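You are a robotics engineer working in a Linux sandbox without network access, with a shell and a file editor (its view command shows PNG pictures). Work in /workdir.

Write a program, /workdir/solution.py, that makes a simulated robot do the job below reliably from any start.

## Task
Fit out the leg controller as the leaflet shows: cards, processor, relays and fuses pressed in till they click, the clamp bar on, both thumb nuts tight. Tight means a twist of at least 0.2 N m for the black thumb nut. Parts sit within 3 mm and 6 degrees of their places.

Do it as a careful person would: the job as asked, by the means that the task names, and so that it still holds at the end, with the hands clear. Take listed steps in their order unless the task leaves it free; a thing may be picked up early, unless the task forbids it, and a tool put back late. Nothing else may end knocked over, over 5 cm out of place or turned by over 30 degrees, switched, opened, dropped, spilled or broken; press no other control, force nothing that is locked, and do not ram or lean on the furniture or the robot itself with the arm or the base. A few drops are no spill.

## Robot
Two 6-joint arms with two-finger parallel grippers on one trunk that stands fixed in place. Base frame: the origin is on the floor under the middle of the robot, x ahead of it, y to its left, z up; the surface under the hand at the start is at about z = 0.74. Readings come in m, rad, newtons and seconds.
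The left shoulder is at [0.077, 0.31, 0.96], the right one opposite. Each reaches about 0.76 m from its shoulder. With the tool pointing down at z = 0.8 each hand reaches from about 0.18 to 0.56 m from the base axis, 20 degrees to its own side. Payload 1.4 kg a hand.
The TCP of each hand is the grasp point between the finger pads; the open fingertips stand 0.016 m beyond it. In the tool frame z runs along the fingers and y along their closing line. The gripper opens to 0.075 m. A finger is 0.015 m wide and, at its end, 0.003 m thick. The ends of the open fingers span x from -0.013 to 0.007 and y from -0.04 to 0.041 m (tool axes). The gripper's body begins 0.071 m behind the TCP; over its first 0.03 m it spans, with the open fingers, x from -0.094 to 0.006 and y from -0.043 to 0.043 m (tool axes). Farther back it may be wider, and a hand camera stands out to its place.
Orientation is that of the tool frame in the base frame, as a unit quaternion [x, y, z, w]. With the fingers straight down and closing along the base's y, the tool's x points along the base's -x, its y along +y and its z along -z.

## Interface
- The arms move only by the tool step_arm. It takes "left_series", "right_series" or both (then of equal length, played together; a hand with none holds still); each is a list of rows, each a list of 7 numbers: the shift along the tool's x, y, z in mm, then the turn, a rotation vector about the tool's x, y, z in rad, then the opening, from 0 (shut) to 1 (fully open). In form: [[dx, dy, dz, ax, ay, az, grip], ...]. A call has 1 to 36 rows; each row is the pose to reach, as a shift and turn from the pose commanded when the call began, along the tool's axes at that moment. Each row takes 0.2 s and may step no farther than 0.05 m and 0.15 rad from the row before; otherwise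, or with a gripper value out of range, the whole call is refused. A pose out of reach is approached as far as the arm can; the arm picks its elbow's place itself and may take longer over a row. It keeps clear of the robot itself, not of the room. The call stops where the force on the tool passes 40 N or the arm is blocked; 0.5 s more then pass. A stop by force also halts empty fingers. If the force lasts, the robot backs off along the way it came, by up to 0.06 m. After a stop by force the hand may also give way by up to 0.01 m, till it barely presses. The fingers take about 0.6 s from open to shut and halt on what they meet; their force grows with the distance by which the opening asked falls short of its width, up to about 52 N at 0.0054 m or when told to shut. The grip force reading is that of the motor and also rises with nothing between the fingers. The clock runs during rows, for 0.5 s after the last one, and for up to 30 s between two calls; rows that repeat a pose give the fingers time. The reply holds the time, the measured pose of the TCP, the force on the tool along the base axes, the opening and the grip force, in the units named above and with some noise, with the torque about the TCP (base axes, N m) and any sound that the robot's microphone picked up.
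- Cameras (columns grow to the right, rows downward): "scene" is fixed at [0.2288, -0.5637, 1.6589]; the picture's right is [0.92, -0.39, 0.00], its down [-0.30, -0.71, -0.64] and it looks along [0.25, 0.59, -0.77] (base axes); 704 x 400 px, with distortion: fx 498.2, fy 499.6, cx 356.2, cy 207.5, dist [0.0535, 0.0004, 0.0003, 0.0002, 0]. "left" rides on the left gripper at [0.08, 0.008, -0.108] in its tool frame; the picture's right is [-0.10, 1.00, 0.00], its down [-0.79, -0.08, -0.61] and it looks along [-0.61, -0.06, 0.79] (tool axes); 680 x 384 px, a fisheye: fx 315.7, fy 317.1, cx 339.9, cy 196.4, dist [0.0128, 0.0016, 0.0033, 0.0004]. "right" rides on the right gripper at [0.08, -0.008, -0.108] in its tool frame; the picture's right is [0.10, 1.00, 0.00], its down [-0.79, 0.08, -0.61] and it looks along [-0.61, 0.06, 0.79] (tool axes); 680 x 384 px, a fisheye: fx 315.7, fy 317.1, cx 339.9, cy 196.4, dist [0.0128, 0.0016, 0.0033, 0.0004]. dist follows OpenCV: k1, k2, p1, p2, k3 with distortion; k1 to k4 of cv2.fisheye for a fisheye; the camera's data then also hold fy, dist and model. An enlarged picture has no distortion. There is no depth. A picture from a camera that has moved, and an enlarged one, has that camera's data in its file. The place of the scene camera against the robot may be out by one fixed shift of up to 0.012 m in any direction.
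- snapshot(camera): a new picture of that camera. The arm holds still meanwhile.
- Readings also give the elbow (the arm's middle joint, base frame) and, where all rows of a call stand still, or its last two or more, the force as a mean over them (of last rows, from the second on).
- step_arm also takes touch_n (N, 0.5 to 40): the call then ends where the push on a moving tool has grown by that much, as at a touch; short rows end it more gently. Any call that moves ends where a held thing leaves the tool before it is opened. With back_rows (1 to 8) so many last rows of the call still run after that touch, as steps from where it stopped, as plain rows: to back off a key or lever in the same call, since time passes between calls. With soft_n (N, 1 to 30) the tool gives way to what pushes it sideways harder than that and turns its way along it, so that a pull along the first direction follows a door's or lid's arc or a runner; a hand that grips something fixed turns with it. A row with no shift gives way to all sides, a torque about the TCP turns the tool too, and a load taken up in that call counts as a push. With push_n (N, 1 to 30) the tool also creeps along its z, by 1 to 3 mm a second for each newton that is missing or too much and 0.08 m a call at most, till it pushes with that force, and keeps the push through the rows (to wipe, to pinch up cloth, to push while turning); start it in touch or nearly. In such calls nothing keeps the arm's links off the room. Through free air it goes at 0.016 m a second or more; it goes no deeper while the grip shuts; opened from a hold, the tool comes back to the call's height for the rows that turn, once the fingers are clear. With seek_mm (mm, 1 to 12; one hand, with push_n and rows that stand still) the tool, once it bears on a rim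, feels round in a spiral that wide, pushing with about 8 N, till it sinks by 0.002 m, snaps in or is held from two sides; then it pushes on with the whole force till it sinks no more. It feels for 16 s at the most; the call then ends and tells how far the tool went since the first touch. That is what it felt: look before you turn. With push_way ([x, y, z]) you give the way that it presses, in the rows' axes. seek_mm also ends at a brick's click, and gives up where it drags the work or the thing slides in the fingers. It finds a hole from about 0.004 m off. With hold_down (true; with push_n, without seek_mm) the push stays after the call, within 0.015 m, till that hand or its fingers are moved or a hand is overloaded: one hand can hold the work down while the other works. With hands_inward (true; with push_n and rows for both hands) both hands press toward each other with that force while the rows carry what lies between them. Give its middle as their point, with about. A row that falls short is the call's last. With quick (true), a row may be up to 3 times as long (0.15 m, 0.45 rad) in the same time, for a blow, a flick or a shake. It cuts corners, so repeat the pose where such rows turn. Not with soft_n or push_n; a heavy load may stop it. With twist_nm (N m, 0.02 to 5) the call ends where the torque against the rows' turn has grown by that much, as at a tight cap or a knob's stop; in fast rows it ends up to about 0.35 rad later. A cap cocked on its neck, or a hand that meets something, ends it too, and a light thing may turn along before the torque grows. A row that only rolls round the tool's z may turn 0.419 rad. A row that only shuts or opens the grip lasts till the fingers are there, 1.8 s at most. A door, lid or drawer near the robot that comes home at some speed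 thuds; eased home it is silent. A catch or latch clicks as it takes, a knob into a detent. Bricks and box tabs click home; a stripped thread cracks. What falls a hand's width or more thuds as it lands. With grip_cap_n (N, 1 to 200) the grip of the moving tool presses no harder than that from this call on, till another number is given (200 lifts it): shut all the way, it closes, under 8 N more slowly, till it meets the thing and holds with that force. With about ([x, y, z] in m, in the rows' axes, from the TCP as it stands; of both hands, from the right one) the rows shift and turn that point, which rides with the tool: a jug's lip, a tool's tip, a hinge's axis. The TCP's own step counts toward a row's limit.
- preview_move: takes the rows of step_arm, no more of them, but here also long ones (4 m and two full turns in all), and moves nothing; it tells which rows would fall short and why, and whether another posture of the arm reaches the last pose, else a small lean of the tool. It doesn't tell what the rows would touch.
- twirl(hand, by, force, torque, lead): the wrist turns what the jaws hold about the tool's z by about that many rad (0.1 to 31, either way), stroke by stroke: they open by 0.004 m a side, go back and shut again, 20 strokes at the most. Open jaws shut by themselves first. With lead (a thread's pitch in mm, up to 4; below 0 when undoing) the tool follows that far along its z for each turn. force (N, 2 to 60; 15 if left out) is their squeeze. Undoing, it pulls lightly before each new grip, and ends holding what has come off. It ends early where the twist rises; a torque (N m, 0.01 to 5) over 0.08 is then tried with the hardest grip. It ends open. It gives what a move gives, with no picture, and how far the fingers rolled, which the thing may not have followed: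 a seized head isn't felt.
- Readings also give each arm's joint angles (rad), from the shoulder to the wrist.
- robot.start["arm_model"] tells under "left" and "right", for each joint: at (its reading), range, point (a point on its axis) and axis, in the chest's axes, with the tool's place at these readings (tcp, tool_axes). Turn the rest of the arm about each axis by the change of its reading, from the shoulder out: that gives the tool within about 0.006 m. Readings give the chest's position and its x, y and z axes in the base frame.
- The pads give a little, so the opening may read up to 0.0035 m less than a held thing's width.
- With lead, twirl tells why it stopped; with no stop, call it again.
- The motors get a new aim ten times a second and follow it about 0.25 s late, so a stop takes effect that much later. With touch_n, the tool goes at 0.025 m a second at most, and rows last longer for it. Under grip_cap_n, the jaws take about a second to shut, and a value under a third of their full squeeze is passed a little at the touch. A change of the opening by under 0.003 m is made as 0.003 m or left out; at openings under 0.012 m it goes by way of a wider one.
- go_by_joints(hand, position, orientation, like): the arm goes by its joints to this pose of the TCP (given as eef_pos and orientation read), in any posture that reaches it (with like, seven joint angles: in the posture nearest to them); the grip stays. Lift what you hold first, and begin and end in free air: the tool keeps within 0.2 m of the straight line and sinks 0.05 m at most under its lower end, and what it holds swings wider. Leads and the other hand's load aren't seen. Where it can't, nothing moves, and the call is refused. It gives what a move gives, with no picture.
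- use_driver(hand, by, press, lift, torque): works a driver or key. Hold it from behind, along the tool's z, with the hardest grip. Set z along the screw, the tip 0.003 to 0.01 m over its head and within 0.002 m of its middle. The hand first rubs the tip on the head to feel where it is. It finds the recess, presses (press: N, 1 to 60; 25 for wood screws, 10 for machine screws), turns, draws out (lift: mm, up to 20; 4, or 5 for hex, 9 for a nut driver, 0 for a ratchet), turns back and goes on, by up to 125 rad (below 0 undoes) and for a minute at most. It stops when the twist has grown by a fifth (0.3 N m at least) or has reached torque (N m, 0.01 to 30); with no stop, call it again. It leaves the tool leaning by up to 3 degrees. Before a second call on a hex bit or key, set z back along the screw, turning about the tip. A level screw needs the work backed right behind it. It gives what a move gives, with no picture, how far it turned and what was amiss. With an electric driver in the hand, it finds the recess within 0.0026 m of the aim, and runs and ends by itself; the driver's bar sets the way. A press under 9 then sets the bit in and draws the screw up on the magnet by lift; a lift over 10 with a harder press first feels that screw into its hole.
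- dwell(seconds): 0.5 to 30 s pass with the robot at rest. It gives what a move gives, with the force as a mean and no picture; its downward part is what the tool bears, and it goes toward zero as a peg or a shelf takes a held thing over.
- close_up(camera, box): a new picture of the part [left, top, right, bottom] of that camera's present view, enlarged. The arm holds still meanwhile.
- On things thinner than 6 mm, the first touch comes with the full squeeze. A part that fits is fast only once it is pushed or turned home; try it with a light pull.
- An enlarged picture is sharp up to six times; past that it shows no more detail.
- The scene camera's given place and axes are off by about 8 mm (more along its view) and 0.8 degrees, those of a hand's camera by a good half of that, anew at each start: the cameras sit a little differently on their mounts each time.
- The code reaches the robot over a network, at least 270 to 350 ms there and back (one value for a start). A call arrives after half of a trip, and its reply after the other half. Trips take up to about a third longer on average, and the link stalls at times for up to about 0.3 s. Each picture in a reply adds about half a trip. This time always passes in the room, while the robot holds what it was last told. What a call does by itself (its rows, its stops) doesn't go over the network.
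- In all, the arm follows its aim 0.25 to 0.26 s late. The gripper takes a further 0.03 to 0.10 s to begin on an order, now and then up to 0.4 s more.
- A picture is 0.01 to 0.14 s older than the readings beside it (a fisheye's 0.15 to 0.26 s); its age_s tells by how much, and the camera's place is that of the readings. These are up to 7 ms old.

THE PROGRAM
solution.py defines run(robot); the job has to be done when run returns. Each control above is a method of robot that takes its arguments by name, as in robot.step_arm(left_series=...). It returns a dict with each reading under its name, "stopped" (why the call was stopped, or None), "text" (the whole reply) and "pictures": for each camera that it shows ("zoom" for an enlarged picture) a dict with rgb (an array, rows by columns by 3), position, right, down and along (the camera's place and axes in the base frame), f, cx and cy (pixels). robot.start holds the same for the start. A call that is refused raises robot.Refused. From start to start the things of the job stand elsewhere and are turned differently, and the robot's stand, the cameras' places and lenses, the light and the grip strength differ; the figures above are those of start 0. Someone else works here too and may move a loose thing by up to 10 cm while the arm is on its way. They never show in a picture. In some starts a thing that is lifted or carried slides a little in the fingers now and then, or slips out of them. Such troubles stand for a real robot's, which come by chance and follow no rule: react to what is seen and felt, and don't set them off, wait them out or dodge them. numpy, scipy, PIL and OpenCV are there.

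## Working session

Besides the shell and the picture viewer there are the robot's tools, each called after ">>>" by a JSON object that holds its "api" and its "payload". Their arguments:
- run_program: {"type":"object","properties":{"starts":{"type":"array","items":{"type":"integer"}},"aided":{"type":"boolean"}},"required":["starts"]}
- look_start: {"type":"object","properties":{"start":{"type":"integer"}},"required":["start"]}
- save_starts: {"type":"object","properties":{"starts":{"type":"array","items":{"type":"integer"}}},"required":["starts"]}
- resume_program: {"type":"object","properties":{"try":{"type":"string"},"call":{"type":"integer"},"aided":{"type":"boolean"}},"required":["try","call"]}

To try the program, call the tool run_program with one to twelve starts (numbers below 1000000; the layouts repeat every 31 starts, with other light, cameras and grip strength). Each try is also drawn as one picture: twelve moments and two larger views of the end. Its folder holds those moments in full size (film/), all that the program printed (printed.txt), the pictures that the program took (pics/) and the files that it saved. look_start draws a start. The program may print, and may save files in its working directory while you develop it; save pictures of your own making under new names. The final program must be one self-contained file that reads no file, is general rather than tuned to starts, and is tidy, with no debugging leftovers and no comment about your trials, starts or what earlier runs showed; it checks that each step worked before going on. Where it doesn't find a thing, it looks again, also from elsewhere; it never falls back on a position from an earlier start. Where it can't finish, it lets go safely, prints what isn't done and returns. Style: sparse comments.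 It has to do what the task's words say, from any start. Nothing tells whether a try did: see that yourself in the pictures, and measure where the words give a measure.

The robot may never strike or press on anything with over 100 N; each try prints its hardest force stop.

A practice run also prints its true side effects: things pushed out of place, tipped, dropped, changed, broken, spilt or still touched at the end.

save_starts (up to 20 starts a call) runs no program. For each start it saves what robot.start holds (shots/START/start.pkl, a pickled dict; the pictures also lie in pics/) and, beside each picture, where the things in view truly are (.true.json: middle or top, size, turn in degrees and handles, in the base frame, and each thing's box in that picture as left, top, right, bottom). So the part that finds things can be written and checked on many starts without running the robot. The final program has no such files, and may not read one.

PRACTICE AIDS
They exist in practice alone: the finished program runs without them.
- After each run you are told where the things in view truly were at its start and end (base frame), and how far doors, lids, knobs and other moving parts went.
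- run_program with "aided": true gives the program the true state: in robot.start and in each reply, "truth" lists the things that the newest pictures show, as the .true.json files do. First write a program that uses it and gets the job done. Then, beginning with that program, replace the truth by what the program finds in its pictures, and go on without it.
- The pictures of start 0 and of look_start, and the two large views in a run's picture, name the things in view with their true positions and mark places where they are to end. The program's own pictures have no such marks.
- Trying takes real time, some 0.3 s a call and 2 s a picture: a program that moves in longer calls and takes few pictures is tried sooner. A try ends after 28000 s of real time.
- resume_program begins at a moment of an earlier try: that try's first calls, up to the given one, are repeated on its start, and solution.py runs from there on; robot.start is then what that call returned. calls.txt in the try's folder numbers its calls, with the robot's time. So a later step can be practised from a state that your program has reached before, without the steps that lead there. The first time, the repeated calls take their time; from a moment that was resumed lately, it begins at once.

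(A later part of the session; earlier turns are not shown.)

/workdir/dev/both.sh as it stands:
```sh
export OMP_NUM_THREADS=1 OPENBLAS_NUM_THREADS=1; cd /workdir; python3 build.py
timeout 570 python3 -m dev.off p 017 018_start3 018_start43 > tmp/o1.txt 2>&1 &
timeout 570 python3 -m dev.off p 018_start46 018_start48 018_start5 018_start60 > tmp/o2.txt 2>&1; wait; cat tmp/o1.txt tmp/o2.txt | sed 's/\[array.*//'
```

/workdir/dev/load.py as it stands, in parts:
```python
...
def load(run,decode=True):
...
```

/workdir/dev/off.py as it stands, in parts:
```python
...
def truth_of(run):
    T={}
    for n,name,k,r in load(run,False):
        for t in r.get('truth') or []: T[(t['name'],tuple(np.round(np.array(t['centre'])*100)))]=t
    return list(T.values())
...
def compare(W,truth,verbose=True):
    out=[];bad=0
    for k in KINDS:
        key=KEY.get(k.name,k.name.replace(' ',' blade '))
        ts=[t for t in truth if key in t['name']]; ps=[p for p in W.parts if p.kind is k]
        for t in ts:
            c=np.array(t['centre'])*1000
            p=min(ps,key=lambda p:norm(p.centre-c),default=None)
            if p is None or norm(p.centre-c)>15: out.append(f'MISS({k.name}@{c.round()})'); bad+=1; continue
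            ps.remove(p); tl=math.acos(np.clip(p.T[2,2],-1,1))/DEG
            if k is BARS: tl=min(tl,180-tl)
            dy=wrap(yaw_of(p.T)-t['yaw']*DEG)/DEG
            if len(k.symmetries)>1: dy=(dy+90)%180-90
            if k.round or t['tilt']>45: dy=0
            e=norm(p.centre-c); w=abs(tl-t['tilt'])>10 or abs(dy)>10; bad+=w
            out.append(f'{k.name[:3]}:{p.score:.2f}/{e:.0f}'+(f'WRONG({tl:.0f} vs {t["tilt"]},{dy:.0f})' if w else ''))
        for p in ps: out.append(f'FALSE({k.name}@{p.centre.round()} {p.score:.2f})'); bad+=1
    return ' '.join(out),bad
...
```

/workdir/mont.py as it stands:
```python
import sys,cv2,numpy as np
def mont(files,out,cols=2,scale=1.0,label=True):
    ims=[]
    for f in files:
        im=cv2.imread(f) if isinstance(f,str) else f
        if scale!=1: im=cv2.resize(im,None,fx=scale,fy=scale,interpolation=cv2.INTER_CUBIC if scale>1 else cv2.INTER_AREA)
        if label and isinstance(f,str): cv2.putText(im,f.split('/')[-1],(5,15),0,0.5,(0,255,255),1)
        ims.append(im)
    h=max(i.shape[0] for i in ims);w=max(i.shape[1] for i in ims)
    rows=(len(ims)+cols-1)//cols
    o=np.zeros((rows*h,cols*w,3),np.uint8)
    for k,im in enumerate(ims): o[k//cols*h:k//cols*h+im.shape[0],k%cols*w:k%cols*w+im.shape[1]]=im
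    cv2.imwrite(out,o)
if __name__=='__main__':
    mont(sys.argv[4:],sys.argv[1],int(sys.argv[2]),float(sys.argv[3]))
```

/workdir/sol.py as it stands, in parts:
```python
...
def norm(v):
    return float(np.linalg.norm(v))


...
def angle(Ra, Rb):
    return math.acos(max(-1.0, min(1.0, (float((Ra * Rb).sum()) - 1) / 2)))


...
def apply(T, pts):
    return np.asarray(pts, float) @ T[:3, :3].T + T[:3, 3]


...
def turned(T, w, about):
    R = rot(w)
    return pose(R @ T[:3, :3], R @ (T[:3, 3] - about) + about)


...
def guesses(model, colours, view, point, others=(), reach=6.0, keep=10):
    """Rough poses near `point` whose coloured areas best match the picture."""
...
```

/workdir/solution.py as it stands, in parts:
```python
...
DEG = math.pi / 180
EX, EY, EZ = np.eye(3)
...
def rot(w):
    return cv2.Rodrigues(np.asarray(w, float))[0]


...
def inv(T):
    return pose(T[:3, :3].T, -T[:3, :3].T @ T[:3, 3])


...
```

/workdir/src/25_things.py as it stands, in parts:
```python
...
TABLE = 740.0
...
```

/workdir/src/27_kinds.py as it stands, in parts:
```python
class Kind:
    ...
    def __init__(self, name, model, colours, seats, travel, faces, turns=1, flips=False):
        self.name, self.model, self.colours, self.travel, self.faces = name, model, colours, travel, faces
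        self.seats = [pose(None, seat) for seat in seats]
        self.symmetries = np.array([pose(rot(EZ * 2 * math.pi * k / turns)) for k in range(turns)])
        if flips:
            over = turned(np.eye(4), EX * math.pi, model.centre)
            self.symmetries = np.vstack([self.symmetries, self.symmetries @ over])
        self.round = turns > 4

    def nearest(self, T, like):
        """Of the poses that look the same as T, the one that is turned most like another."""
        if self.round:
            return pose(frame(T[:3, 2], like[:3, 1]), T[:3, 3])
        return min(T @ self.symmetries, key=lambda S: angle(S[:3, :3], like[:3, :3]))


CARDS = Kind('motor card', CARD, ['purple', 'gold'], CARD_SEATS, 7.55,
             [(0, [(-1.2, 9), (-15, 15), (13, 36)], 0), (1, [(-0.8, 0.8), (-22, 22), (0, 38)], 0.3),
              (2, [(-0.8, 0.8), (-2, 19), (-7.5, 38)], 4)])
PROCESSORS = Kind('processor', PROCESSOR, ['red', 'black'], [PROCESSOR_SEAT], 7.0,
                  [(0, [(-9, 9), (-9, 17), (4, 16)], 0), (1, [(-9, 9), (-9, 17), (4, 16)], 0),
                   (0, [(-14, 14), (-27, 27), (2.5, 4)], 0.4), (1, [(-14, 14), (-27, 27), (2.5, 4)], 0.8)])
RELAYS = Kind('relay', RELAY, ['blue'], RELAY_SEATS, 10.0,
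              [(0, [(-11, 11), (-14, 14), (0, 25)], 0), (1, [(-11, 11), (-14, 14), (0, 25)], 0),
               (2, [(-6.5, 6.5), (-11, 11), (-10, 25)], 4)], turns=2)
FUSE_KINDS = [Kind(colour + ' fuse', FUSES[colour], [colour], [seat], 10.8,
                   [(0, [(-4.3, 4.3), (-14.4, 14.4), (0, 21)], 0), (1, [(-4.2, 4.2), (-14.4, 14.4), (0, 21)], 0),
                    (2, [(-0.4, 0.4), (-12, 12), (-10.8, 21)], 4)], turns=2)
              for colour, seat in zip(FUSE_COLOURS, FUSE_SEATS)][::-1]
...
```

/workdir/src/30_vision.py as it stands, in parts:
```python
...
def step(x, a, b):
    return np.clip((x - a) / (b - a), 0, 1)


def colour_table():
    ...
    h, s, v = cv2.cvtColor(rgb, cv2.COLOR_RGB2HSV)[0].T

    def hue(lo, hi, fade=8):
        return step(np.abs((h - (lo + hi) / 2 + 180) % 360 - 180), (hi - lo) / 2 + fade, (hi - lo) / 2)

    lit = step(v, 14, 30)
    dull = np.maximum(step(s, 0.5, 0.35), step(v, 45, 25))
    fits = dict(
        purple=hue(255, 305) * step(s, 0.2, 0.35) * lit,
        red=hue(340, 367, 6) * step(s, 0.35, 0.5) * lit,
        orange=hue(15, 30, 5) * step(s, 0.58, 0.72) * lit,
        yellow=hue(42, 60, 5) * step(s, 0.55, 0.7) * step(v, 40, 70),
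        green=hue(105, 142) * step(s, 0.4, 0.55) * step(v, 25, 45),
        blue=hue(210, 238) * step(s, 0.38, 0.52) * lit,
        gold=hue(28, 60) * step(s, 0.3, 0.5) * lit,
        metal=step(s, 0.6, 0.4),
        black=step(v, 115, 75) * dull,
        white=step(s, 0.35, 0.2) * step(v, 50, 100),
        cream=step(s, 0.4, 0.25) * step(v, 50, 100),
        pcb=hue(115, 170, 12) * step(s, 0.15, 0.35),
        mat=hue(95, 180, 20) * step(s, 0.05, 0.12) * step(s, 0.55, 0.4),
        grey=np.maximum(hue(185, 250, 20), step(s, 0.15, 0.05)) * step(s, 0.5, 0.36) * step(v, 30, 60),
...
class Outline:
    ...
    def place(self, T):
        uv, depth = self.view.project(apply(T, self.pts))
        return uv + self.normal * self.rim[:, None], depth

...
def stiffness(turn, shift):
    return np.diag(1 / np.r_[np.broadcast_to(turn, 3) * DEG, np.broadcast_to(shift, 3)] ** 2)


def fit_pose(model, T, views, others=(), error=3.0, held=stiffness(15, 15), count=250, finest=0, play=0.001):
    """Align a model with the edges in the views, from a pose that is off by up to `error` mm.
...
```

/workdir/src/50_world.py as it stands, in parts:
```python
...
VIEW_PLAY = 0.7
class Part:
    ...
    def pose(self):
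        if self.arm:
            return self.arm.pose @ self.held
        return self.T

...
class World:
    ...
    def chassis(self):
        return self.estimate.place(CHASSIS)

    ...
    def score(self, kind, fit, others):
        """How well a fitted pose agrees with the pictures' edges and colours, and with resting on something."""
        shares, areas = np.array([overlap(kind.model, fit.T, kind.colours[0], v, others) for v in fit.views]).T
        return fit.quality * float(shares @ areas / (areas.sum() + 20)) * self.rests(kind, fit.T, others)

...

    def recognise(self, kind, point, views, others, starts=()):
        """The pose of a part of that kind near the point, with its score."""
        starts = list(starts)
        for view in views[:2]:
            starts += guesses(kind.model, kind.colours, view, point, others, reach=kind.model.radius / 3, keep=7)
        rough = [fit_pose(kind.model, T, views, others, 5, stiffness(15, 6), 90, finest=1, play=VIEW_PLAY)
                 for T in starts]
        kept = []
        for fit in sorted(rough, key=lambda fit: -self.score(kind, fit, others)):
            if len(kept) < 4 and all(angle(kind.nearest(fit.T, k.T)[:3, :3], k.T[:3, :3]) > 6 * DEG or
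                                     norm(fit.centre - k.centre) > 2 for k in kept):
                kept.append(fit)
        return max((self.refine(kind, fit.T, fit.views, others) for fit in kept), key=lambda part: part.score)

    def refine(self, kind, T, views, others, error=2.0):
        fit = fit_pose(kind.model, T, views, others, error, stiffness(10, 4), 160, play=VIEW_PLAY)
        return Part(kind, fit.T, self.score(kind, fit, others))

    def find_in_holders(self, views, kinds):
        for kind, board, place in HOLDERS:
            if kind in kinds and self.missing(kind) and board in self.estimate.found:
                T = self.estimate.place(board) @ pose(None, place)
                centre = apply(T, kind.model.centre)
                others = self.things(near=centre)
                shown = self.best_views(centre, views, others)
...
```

View /workdir/tmp/a.png

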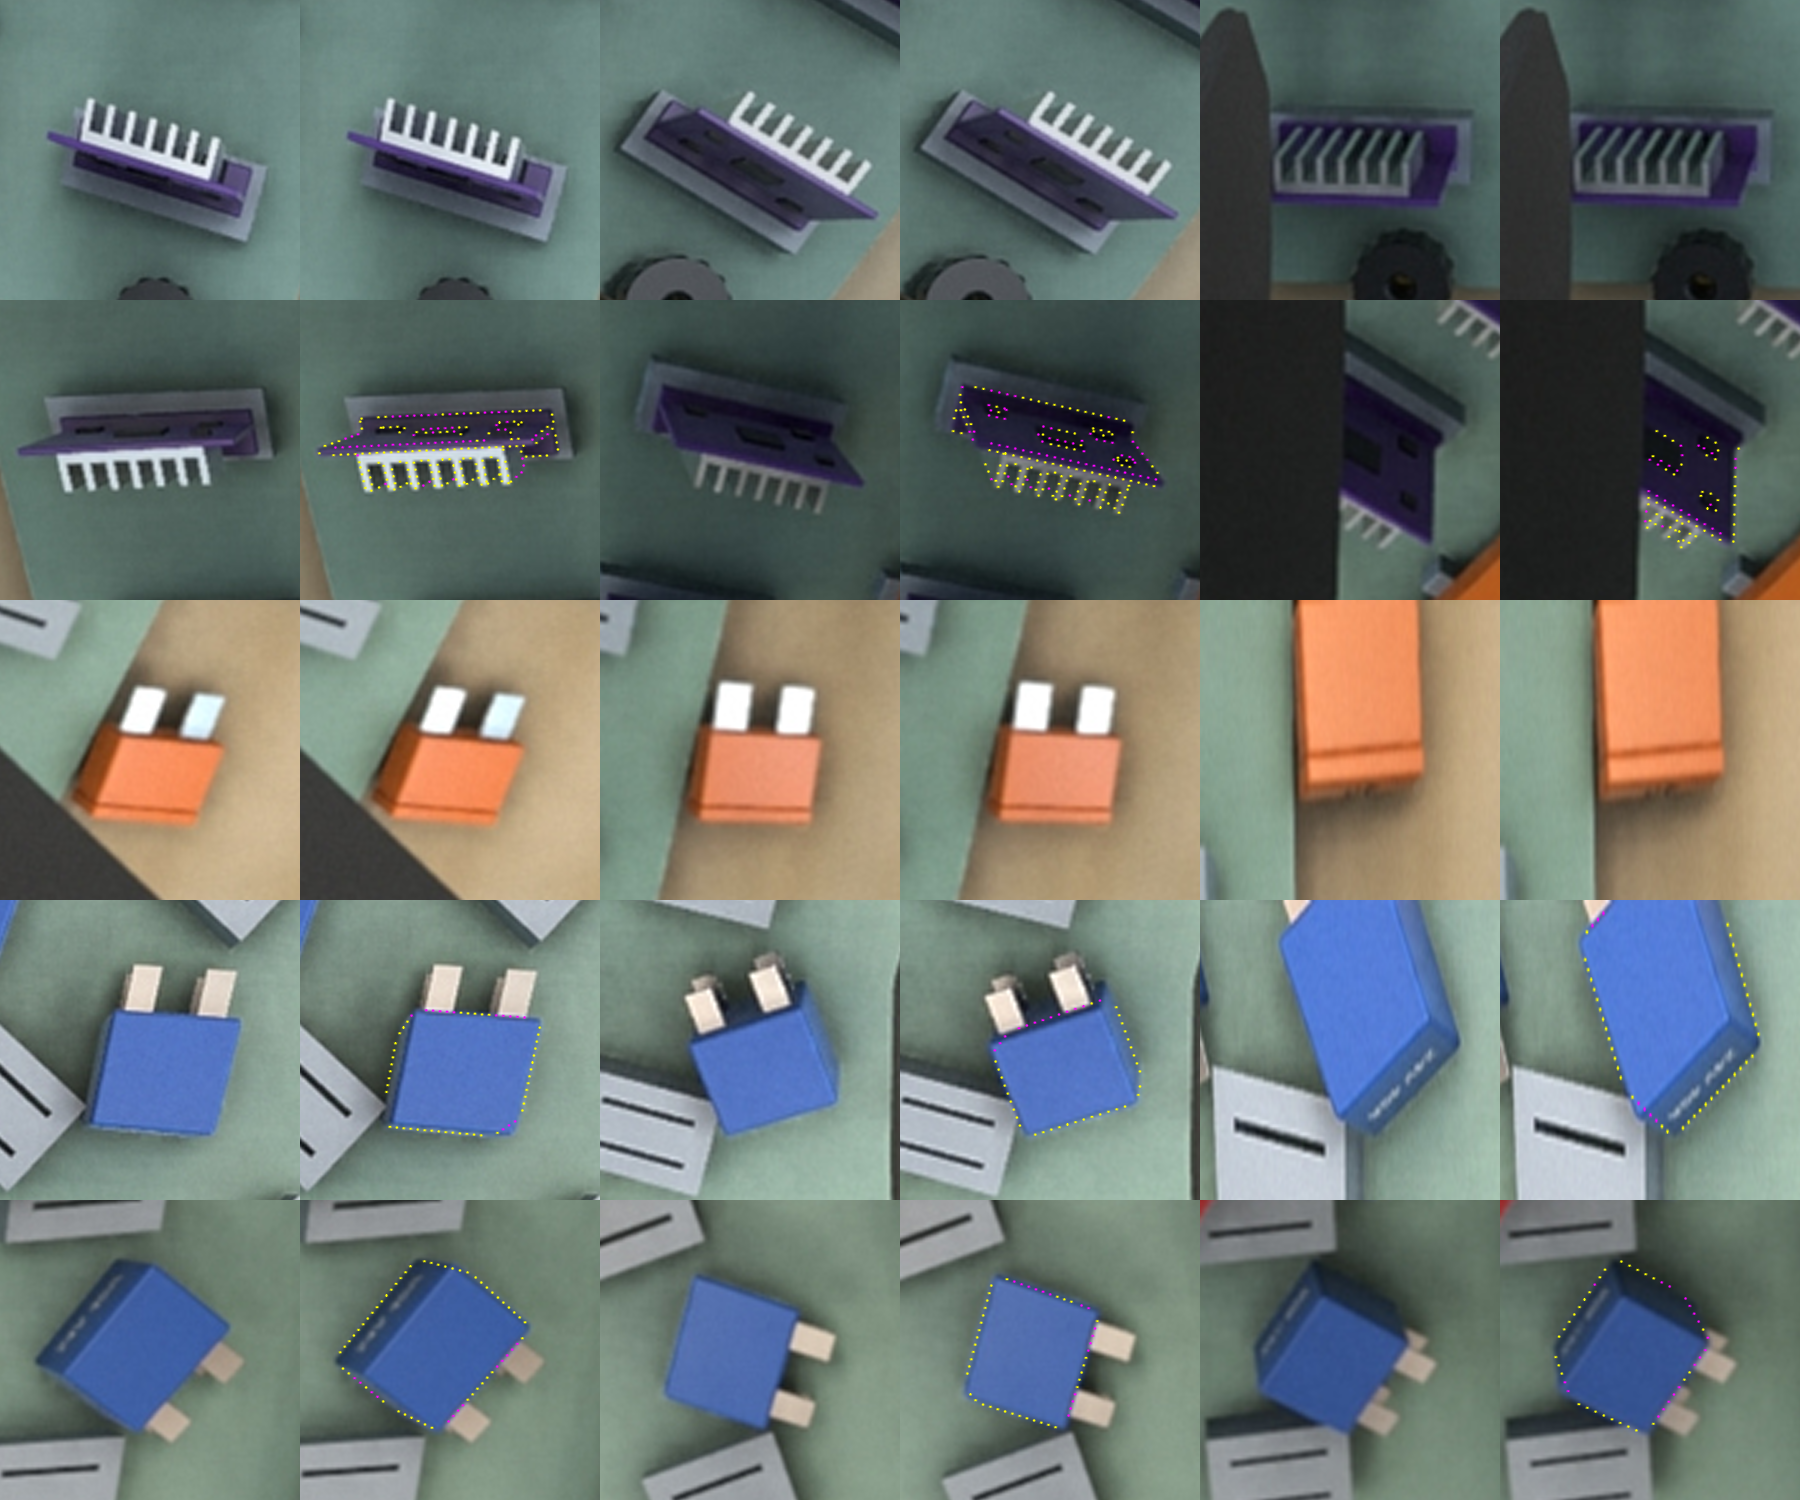

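```bash
cd /workdir; export OMP_NUM_THREADS=1 OPENBLAS_NUM_THREADS=1; python3 - <<'E'
s=open('src/30_vision.py').read()
s=s.replace("purple=hue(255, 305) * step(s, 0.2, 0.35) * lit","purple=hue(247, 305) * step(s, 0.18, 0.3) * lit")
s=s.replace("orange=hue(15, 30, 5) * step(s, 0.58, 0.72) * lit","orange=hue(15, 30, 5) * step(s + 0.2 * step(h, 28, 21), 0.58, 0.72) * lit")
s=s.replace("blue=hue(210, 238)","blue=hue(210, 234)")
open('src/30_vision.py','w').write(s)
s=open('src/27_kinds.py').read()
s=s.replace("        self.round = turns > 4\n","        self.round = turns > 4\n        self.body = (model.low[0] + model.high[0]) / 2\n")
s=s.replace('''        return min(T @ self.symmetries, key=lambda S: angle(S[:3, :3], like[:3, :3]))
''','''        return min(T @ self.symmetries, key=lambda S: angle(S[:3, :3], like[:3, :3]))

    def tumbled(self, T):
        """The other ways that the body can lie in the same place."""
        out = []
        for R in Rotation.create_group('O').as_matrix():
            S = T @ pose(R, self.body - R @ self.body)
            if all(angle(self.nearest(S, O)[:3, :3], O[:3, :3]) > 0.5 for O in out):
                out.append(S)
        return out

    def laid_flat(self, T):
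        up = T[:3, np.abs(T[2, :3]).argmax()]
        return turned(T, np.cross(up, EZ) * np.sign(up[2]), apply(T, self.body))
''')
open('src/27_kinds.py','w').write(s)
s=open('src/50_world.py').read()
a=s.index('    def recognise('); b=s.index('    def refine(')
s=s[:a]+'''    def recognise(self, kind, point, views, others, starts=()):
        """The part of that kind near the point, as it fits best."""
        starts = list(starts)
        for view in views[:2]:
            starts += guesses(kind.model, kind.colours, view, point, others, reach=kind.model.radius / 3, keep=7)
        best = self.best_part(kind, starts, views, others)
        if best.score > 0.12:
            starts = kind.tumbled(kind.laid_flat(best.T))
            if np.abs(best.T[2, :3]).max() < math.cos(12 * DEG):
                starts += kind.tumbled(best.T)
            best = max(best, self.best_part(kind, starts, views, others), key=lambda part: part.score)
        return best

    def best_part(self, kind, starts, views, others):
        rough = [fit_pose(kind.model, T, views, others, 5, stiffness(15, 6), 90, finest=1, play=VIEW_PLAY)
                 for T in starts]
        kept = []
        for fit in sorted(rough, key=lambda fit: -self.score(kind, fit, others)):
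            if len(kept) < 4 and all(angle(kind.nearest(fit.T, k.T)[:3, :3], k.T[:3, :3]) > 6 * DEG or
                                     norm(fit.centre - k.centre) > 2 for k in kept):
                kept.append(fit)
        return max((self.refine(kind, fit.T, fit.views, others) for fit in kept), key=lambda part: part.score)

'''+s[b:]
open('src/50_world.py','w').write(s)
s=open('dev/off.py').read()
s=s.replace("    out=[];bad=0\n","    out=[];bad=0\n    tc=[x for x in truth if 'chassis' in x['name']][0]; G=W.chassis@inv(pose(rot(EZ*tc['yaw']*DEG),[tc['centre'][0]*1000,tc['centre'][1]*1000,TABLE]))\n")
s=s.replace("c=np.array(t['centre'])*1000","c=apply(G,np.array(t['centre'])*1000)")
open('dev/off.py','w').write(s)
E
bash dev/both.sh
```

```text
017_start0 [-2.  2.]/-0.5 [-1.  3.]/-0.1 [-2.  3.]/-0.4  
   mot:0.53/3 mot:0.51/2 mot:0.71/2 mot:0.58/2 pro:0.56/2 rel:0.67/2 rel:0.48/3 red:0.70/4 ora:0.68/3 gre:0.58/2 yel:0.55/3 cla:0.67/3 thu:0.62/3 thu:0.64/4 8.3
017_start14 [-6. -0.]/0.6 [-6.  1.]/-0.1 [-6.  0.]/0.2  
   mot:0.34/4 mot:0.32/3 mot:0.67/3 mot:0.46/2 pro:0.61/1 rel:0.73/2 rel:0.36/4 red:0.50/5 ora:0.77/3 gre:0.39/6 yel:0.50/3 cla:0.77/3 thu:0.45/6 thu:0.64/2 9.2
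018_start34 [-2.  0.]/-0.1 [-2. -0.]/0.5 [-2.  0.]/0.0  
   mot:0.48/1 mot:0.55/1 mot:0.49/1 mot:0.56/1 pro:0.52/2 rel:0.58/1 rel:0.71/1 red:0.71/3 ora:0.59/4 gre:0.56/3 yel:0.76/2 cla:0.70/2 thu:0.65/5WRONG(11 vs 0,0) thu:0.57/3 10.0
018_start37 [-9. -2.]/0.2 [-8. -2.]/-0.3 [-11.  -3.]/0.1  
   mot:0.42/3 mot:0.42/3 MISS(motor card@[462. 297. 775.]) mot:0.51/2 pro:0.52/2 rel:0.58/3 rel:0.67/4 red:0.31/3 ora:0.50/4 gre:0.30/2 yel:0.48/3 cla:0.61/5 thu:0.58/3 thu:0.58/6WRONG(16 vs 0,0) 8.0
018_start39 [-2.  2.]/0.5 [-3.  3.]/0.3 [1. 3.]/0.4  
   mot:0.42/2 mot:0.45/1 mot:0.44/1 mot:0.36/2 pro:0.53/1 rel:0.62/1 rel:0.64/2 red:0.72/2 ora:0.68/0 gre:0.64/1 yel:0.52/4 cla:0.48/5 thu:0.59/2 thu:0.63/3 7.1
018_start43 [-1. -2.]/-0.2 [-1. -2.]/0.0 [-1. -2.]/0.0  
   mot:0.44/2 mot:0.46/1 mot:0.37/3 mot:0.60/1 pro:0.55/2 rel:0.68/1 rel:0.71/1 red:0.62/2 ora:0.71/4 gre:0.71/2 yel:0.67/1 cla:0.54/6 thu:0.60/1 thu:0.48/5 7.6
018_start46 [ 1. -7.]/0.2 [ 4. -7.]/-0.7 [ 1. -6.]/-0.3  
   mot:0.43/3 mot:0.42/3 mot:0.43/2 mot:0.37/3 pro:0.63/1 rel:0.62/4 rel:0.61/4 red:0.72/4 ora:0.67/4 gre:0.41/2 yel:0.78/12 cla:0.70/4 thu:0.54/5 thu:0.68/3 6.9
018_start48 [-3. -3.]/-0.5 [-3. -3.]/-0.2 [-4. -3.]/0.1  
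   mot:0.45/3 mot:0.47/3 mot:0.36/3 mot:0.35/2 pro:0.26/2 rel:0.58/3 rel:0.64/3 red:0.63/3 ora:0.65/4 gre:0.71/1 yel:0.61/2 cla:0.66/5 thu:0.63/2 thu:0.51/6 7.2
018_start50 [ 5. -2.]/-0.6 [ 9. -3.]/-0.6 [ 1. -4.]/-0.7  
   mot:0.43/2 mot:0.53/1 mot:0.44/1 mot:0.56/2 pro:0.28/8WRONG(4 vs 5,180) rel:0.55/3 rel:0.62/2 red:0.61/2 ora:0.65/3 gre:0.53/2 MISS(yellow fuse@[ 412. -320.  756.]) cla:0.66/4 thu:0.66/1 thu:0.60/2 9.4
018_start52 [-3.  1.]/0.5 [-4.  1.]/-0.2 [-3.  0.]/0.6  
   mot:0.52/2 mot:0.52/2 mot:0.32/1 mot:0.60/1 pro:0.60/1 rel:0.74/2 rel:0.68/2 red:0.57/3 ora:0.73/7 gre:0.38/1 yel:0.65/4 cla:0.67/3 thu:0.63/3 thu:0.69/2 6.2
018_start58 [-3.  2.]/0.0 [-4.  2.]/0.6 [-2.  1.]/0.2  
   mot:0.42/2 mot:0.39/1 mot:0.58/1 mot:0.54/1 pro:0.40/1 rel:0.67/2 rel:0.75/2 red:0.71/3 MISS(orange fuse@[ 410. -172.  756.]) FALSE(orange fuse@[ 785. -154.  755.] 0.48) gre:0.55/1 yel:0.55/2 cla:0.69/2 thu:0.61/2 thu:0.62/1 8.6
018_start60 [4. 3.]/0.5 [3. 3.]/0.2 [5. 3.]/0.2  
   mot:0.48/3 mot:0.44/2 mot:0.50/1 mot:0.37/2 pro:0.56/1 rel:0.58/1 rel:0.65/2 red:0.70/3 ora:0.52/3 gre:0.65/3 yel:0.67/4 cla:0.59/3 thu:0.44/4 thu:0.65/2 7.8
```

```bash
cd /workdir; export OMP_NUM_THREADS=1 OPENBLAS_NUM_THREADS=1; python3 - <<'E'
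from dev.off import *
for run,key in (('018_start50','processor'),('018_start46','yellow'),('018_start48','processor'),('018_start37','red blade')):
    print(run,[t for t in truth_of(run) if key in t['name']][0])
print({t['name'] for t in truth_of('018_start58')})
E
python3 -m dev.crop 018_start37:462,297,775 018_start50:412,-320,756 018_start58:410,-172,756 018_start48:530,-87,753 018_start37:529,-226,767
```

```text
018_start50 {'name': 'red processor module', 'centre': [0.527, -0.305, 0.765], 'size': [0.028, 0.054, 0.023], 'yaw': -150.0, 'tilt': 5, 'foot_top_z': [0.751, 0.778]}
018_start46 {'name': 'yellow blade fuse', 'centre': [0.649, -0.301, 0.744], 'size': [0.009, 0.029, 0.032], 'yaw': -8.0, 'tilt': 88, 'foot_top_z': [0.739, 0.749]}
018_start48 {'name': 'red processor module', 'centre': [0.533, -0.084, 0.753], 'size': [0.028, 0.054, 0.023], 'yaw': -84.0, 'tilt': 113, 'foot_top_z': [0.735, 0.77]}
018_start37 {'name': 'red blade fuse', 'centre': [0.539, -0.223, 0.767], 'size': [0.009, 0.029, 0.032], 'yaw': 145.0, 'tilt': 0, 'foot_top_z': [0.751, 0.784]}
{'yellow blade fuse', 'black thumb nut', 'green blade fuse', 'leg controller chassis', 'red blade fuse', 'fuse and relay board', 'blue power relay', 'controller leaflet', 'motor card board', 'red processor module', 'purple motor card', 'orange blade fuse', 'orange clamp bar'}
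018_start48:530,-87,753 0.47 [array([  0.67, 585.87]), array([  0.68, 513.81]), array([  0.16, 219.31])] 1.0
018_start37:529,-226,767 0.46 [array([  0.82, 558.66]), array([  0.3, 411.4]), array([  0.78, 425.07])] 1.0
```

View /workdir/tmp/a.png

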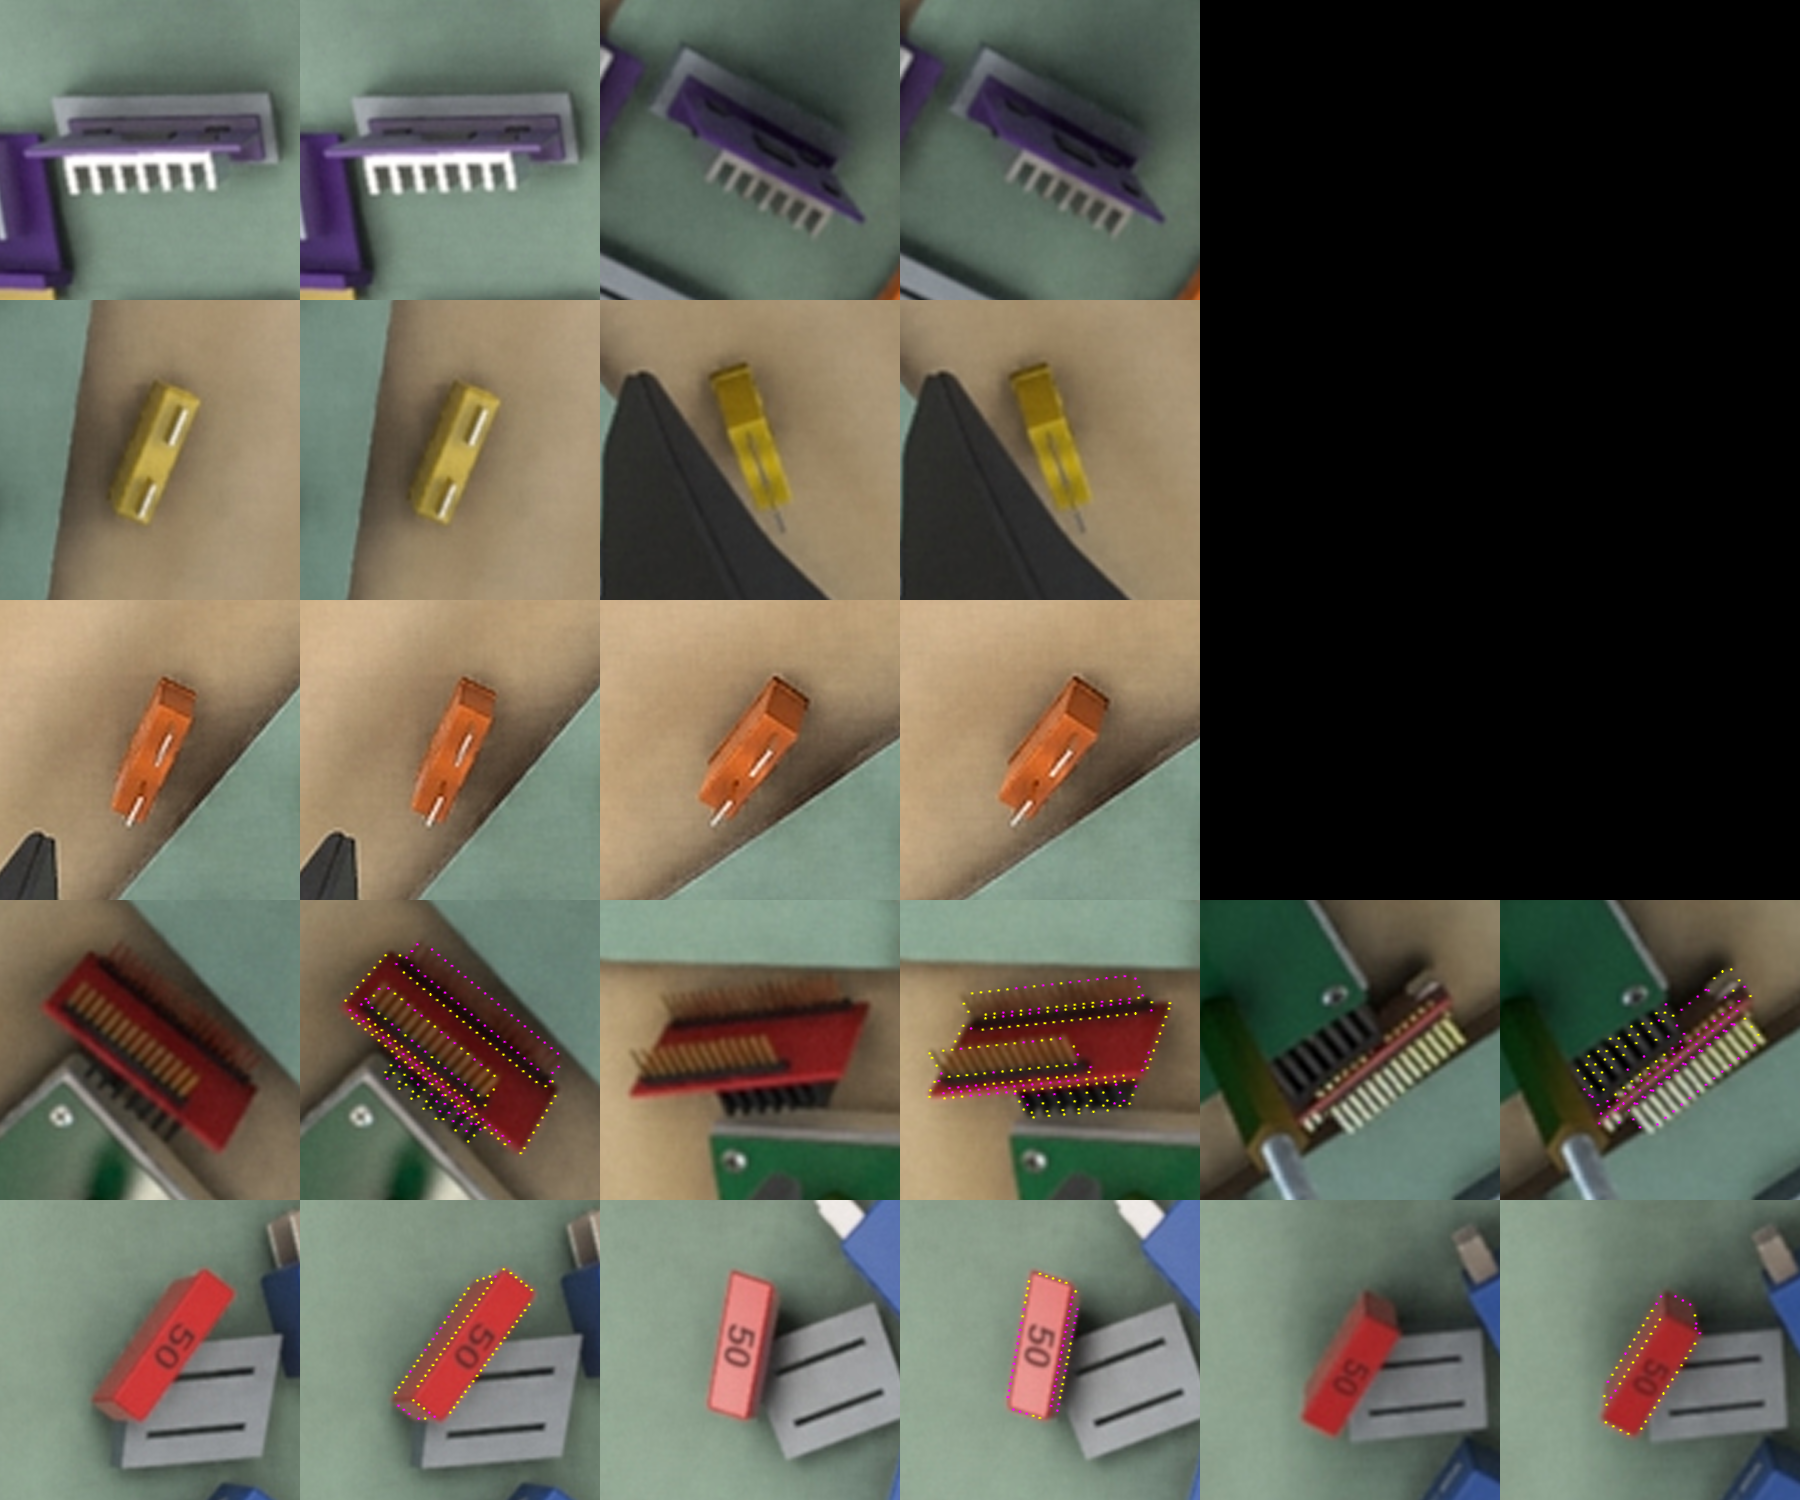

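```bash
cd /workdir; export OMP_NUM_THREADS=1 OPENBLAS_NUM_THREADS=1; python3 - <<'E'
import json,glob,numpy as np,math,cv2
from mont import mont
ims=[]
for s in range(31):
    T=json.load(open(f'shots/{s}/pics/000_scene.true.json'))
    T=T if isinstance(T,list) else T['things']
    t=[t for t in T if 'leaflet' in t['name']][0]; c=[t for t in T if 'chassis' in t['name']][0]
    if s<10: print(s,t['centre'],t['size'],t['yaw'],t['tilt'],t['foot_top_z'],c['centre'])
    else: print(s,t['centre'][:2],t['yaw'],end='; ')
    if s in (1,5,9,20): ims.append(cv2.imread(f'shots/{s}/pics/000_scene.png'))
mont(ims,'tmp/a.png',2,1.3)
E
```

```text
Traceback (most recent call last):
  File "<stdin>", line 7, in <module>
IndexError: list index out of range
```

View /workdir/tmp/a.png

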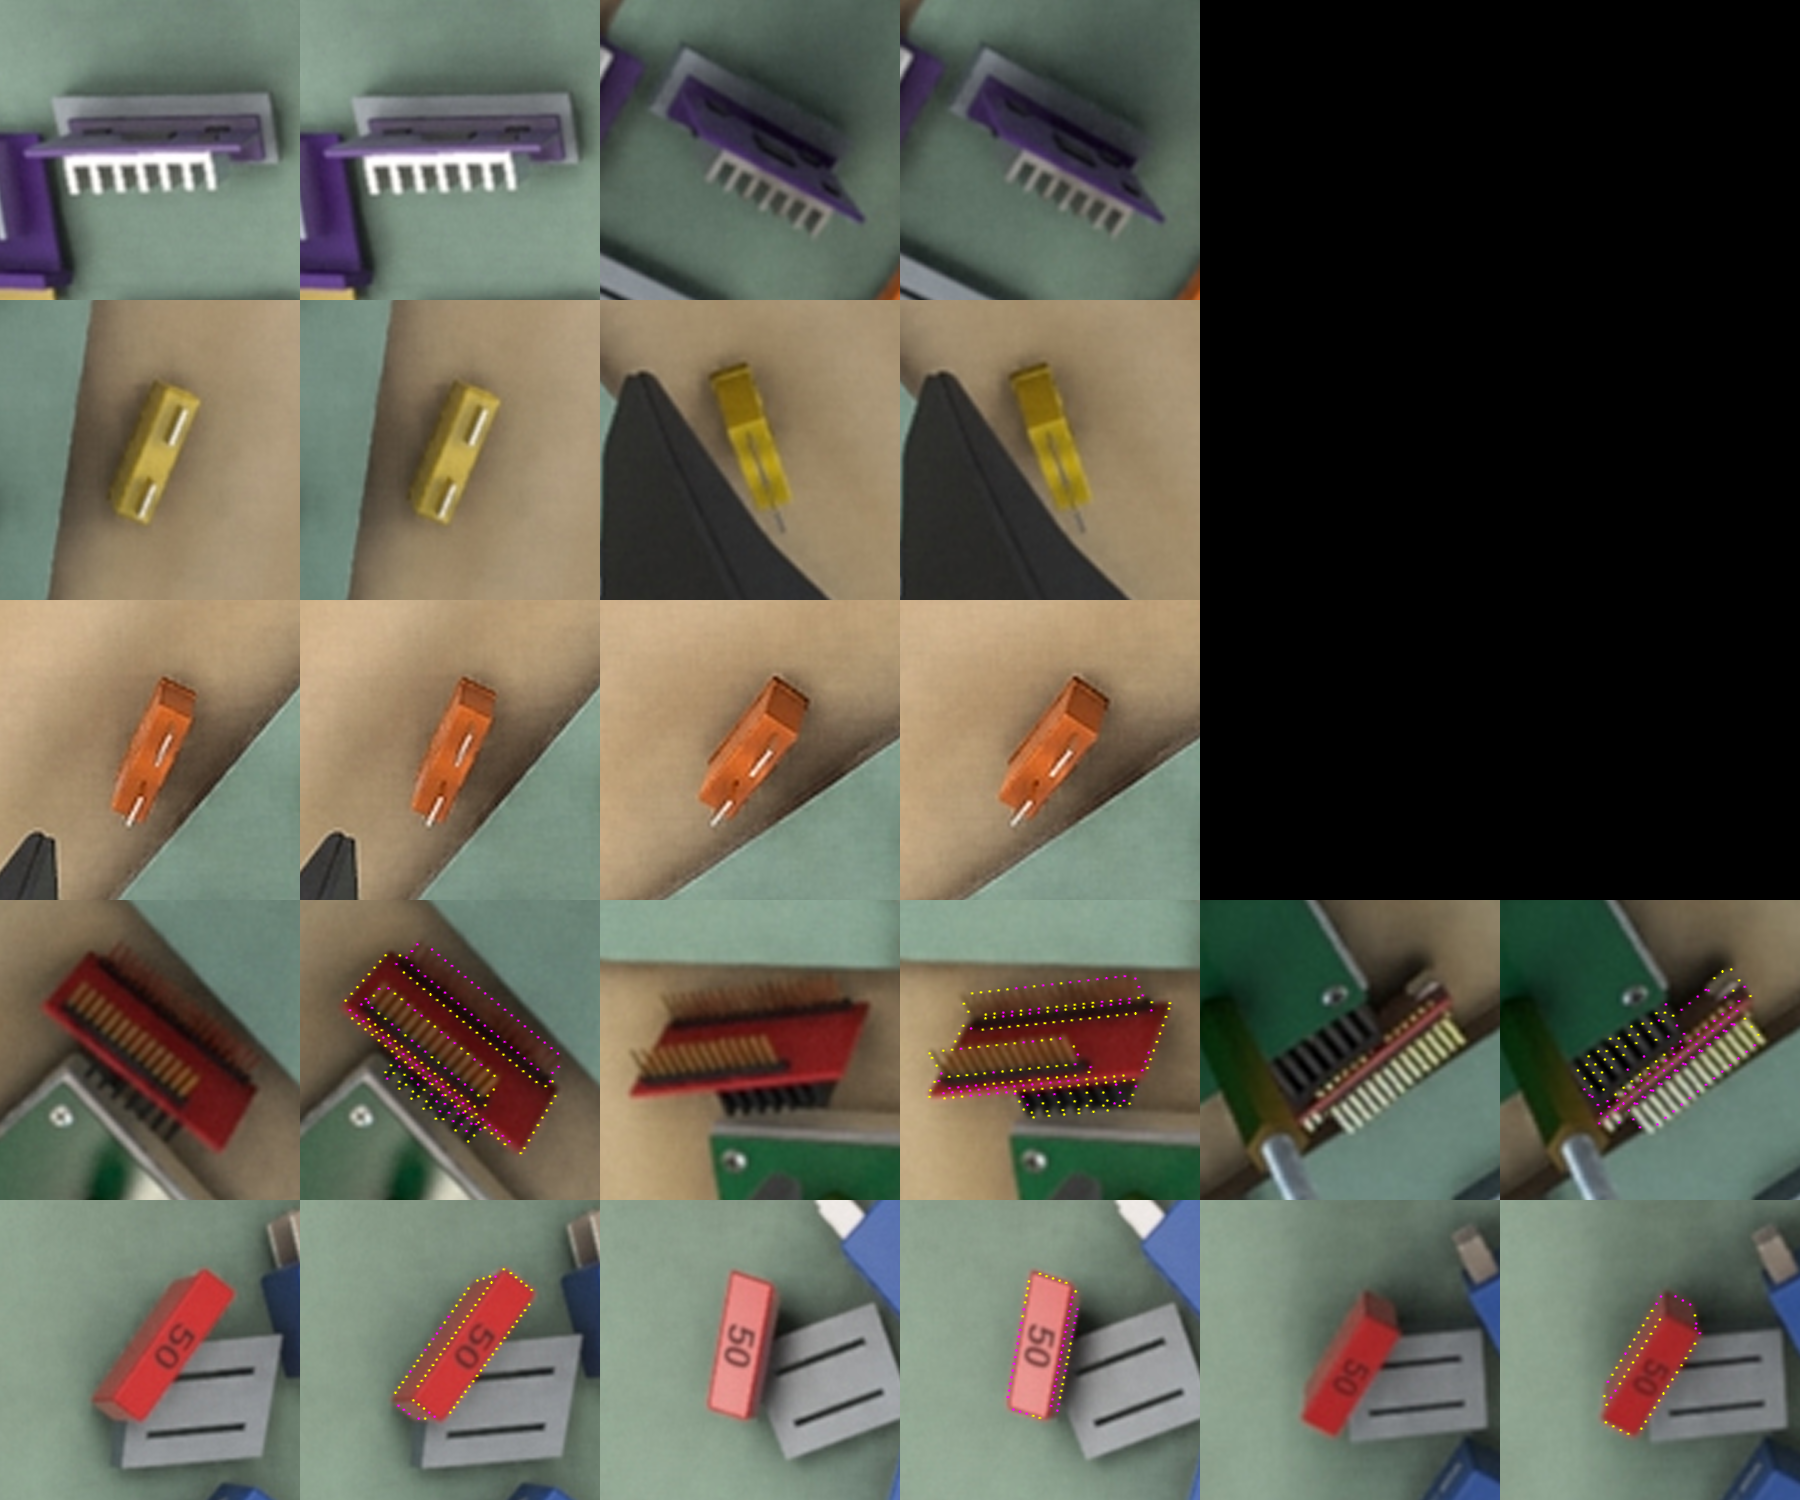

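```bash
cd /workdir; export OMP_NUM_THREADS=1 OPENBLAS_NUM_THREADS=1; python3 - <<'E'
from dev.off import *
import json
for r in sorted(glob.glob('runs/01[78]*')):
    run=r.split('/')[-1]; T=truth_of(run)
    t=[t for t in T if 'leaflet' in t['name']]; c=[t for t in T if 'chassis' in t['name']][0]
    print(run,[(x['centre'],x['size'],x['yaw'],x['tilt'],x['foot_top_z']) for x in t][:1],c['centre'][:2])
mont([cv2.imread(f'shots/{s}/pics/000_scene.png') for s in (1,5,9,27)],'tmp/a.png',2,1)
E
```

```text
017_start0 [([0.811, 0.023, 0.873], [0.42, 0.193, 0.265], -90.0, 0, [0.74, 1.005])] [0.47, 0.054]
017_start14 [([0.796, 0.121, 0.873], [0.42, 0.193, 0.265], -86.0, 0, [0.74, 1.005])] [0.518, 0.067]
018_start34 [([0.778, 0.013, 0.873], [0.42, 0.193, 0.265], -89.0, 0, [0.74, 1.005])] [0.528, 0.135]
018_start37 [] [0.473, 0.051]
018_start39 [([0.802, 0.07, 0.873], [0.42, 0.193, 0.265], -84.0, 0, [0.74, 1.005])] [0.511, 0.059]
018_start43 [([0.795, 0.197, 0.873], [0.42, 0.193, 0.265], -86.0, 0, [0.74, 1.005])] [0.534, 0.089]
018_start46 [] [0.494, -0.057]
018_start48 [([0.781, 0.055, 0.873], [0.42, 0.193, 0.265], -90.0, 0, [0.74, 1.005])] [0.476, 0.055]
018_start50 [] [0.474, -0.055]
018_start52 [] [0.496, 0.038]
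018_start58 [([0.774, -0.004, 0.873], [0.42, 0.193, 0.265], -83.0, 0, [0.74, 1.005])] [0.474, 0.111]
018_start60 [] [0.521, 0.049]
```

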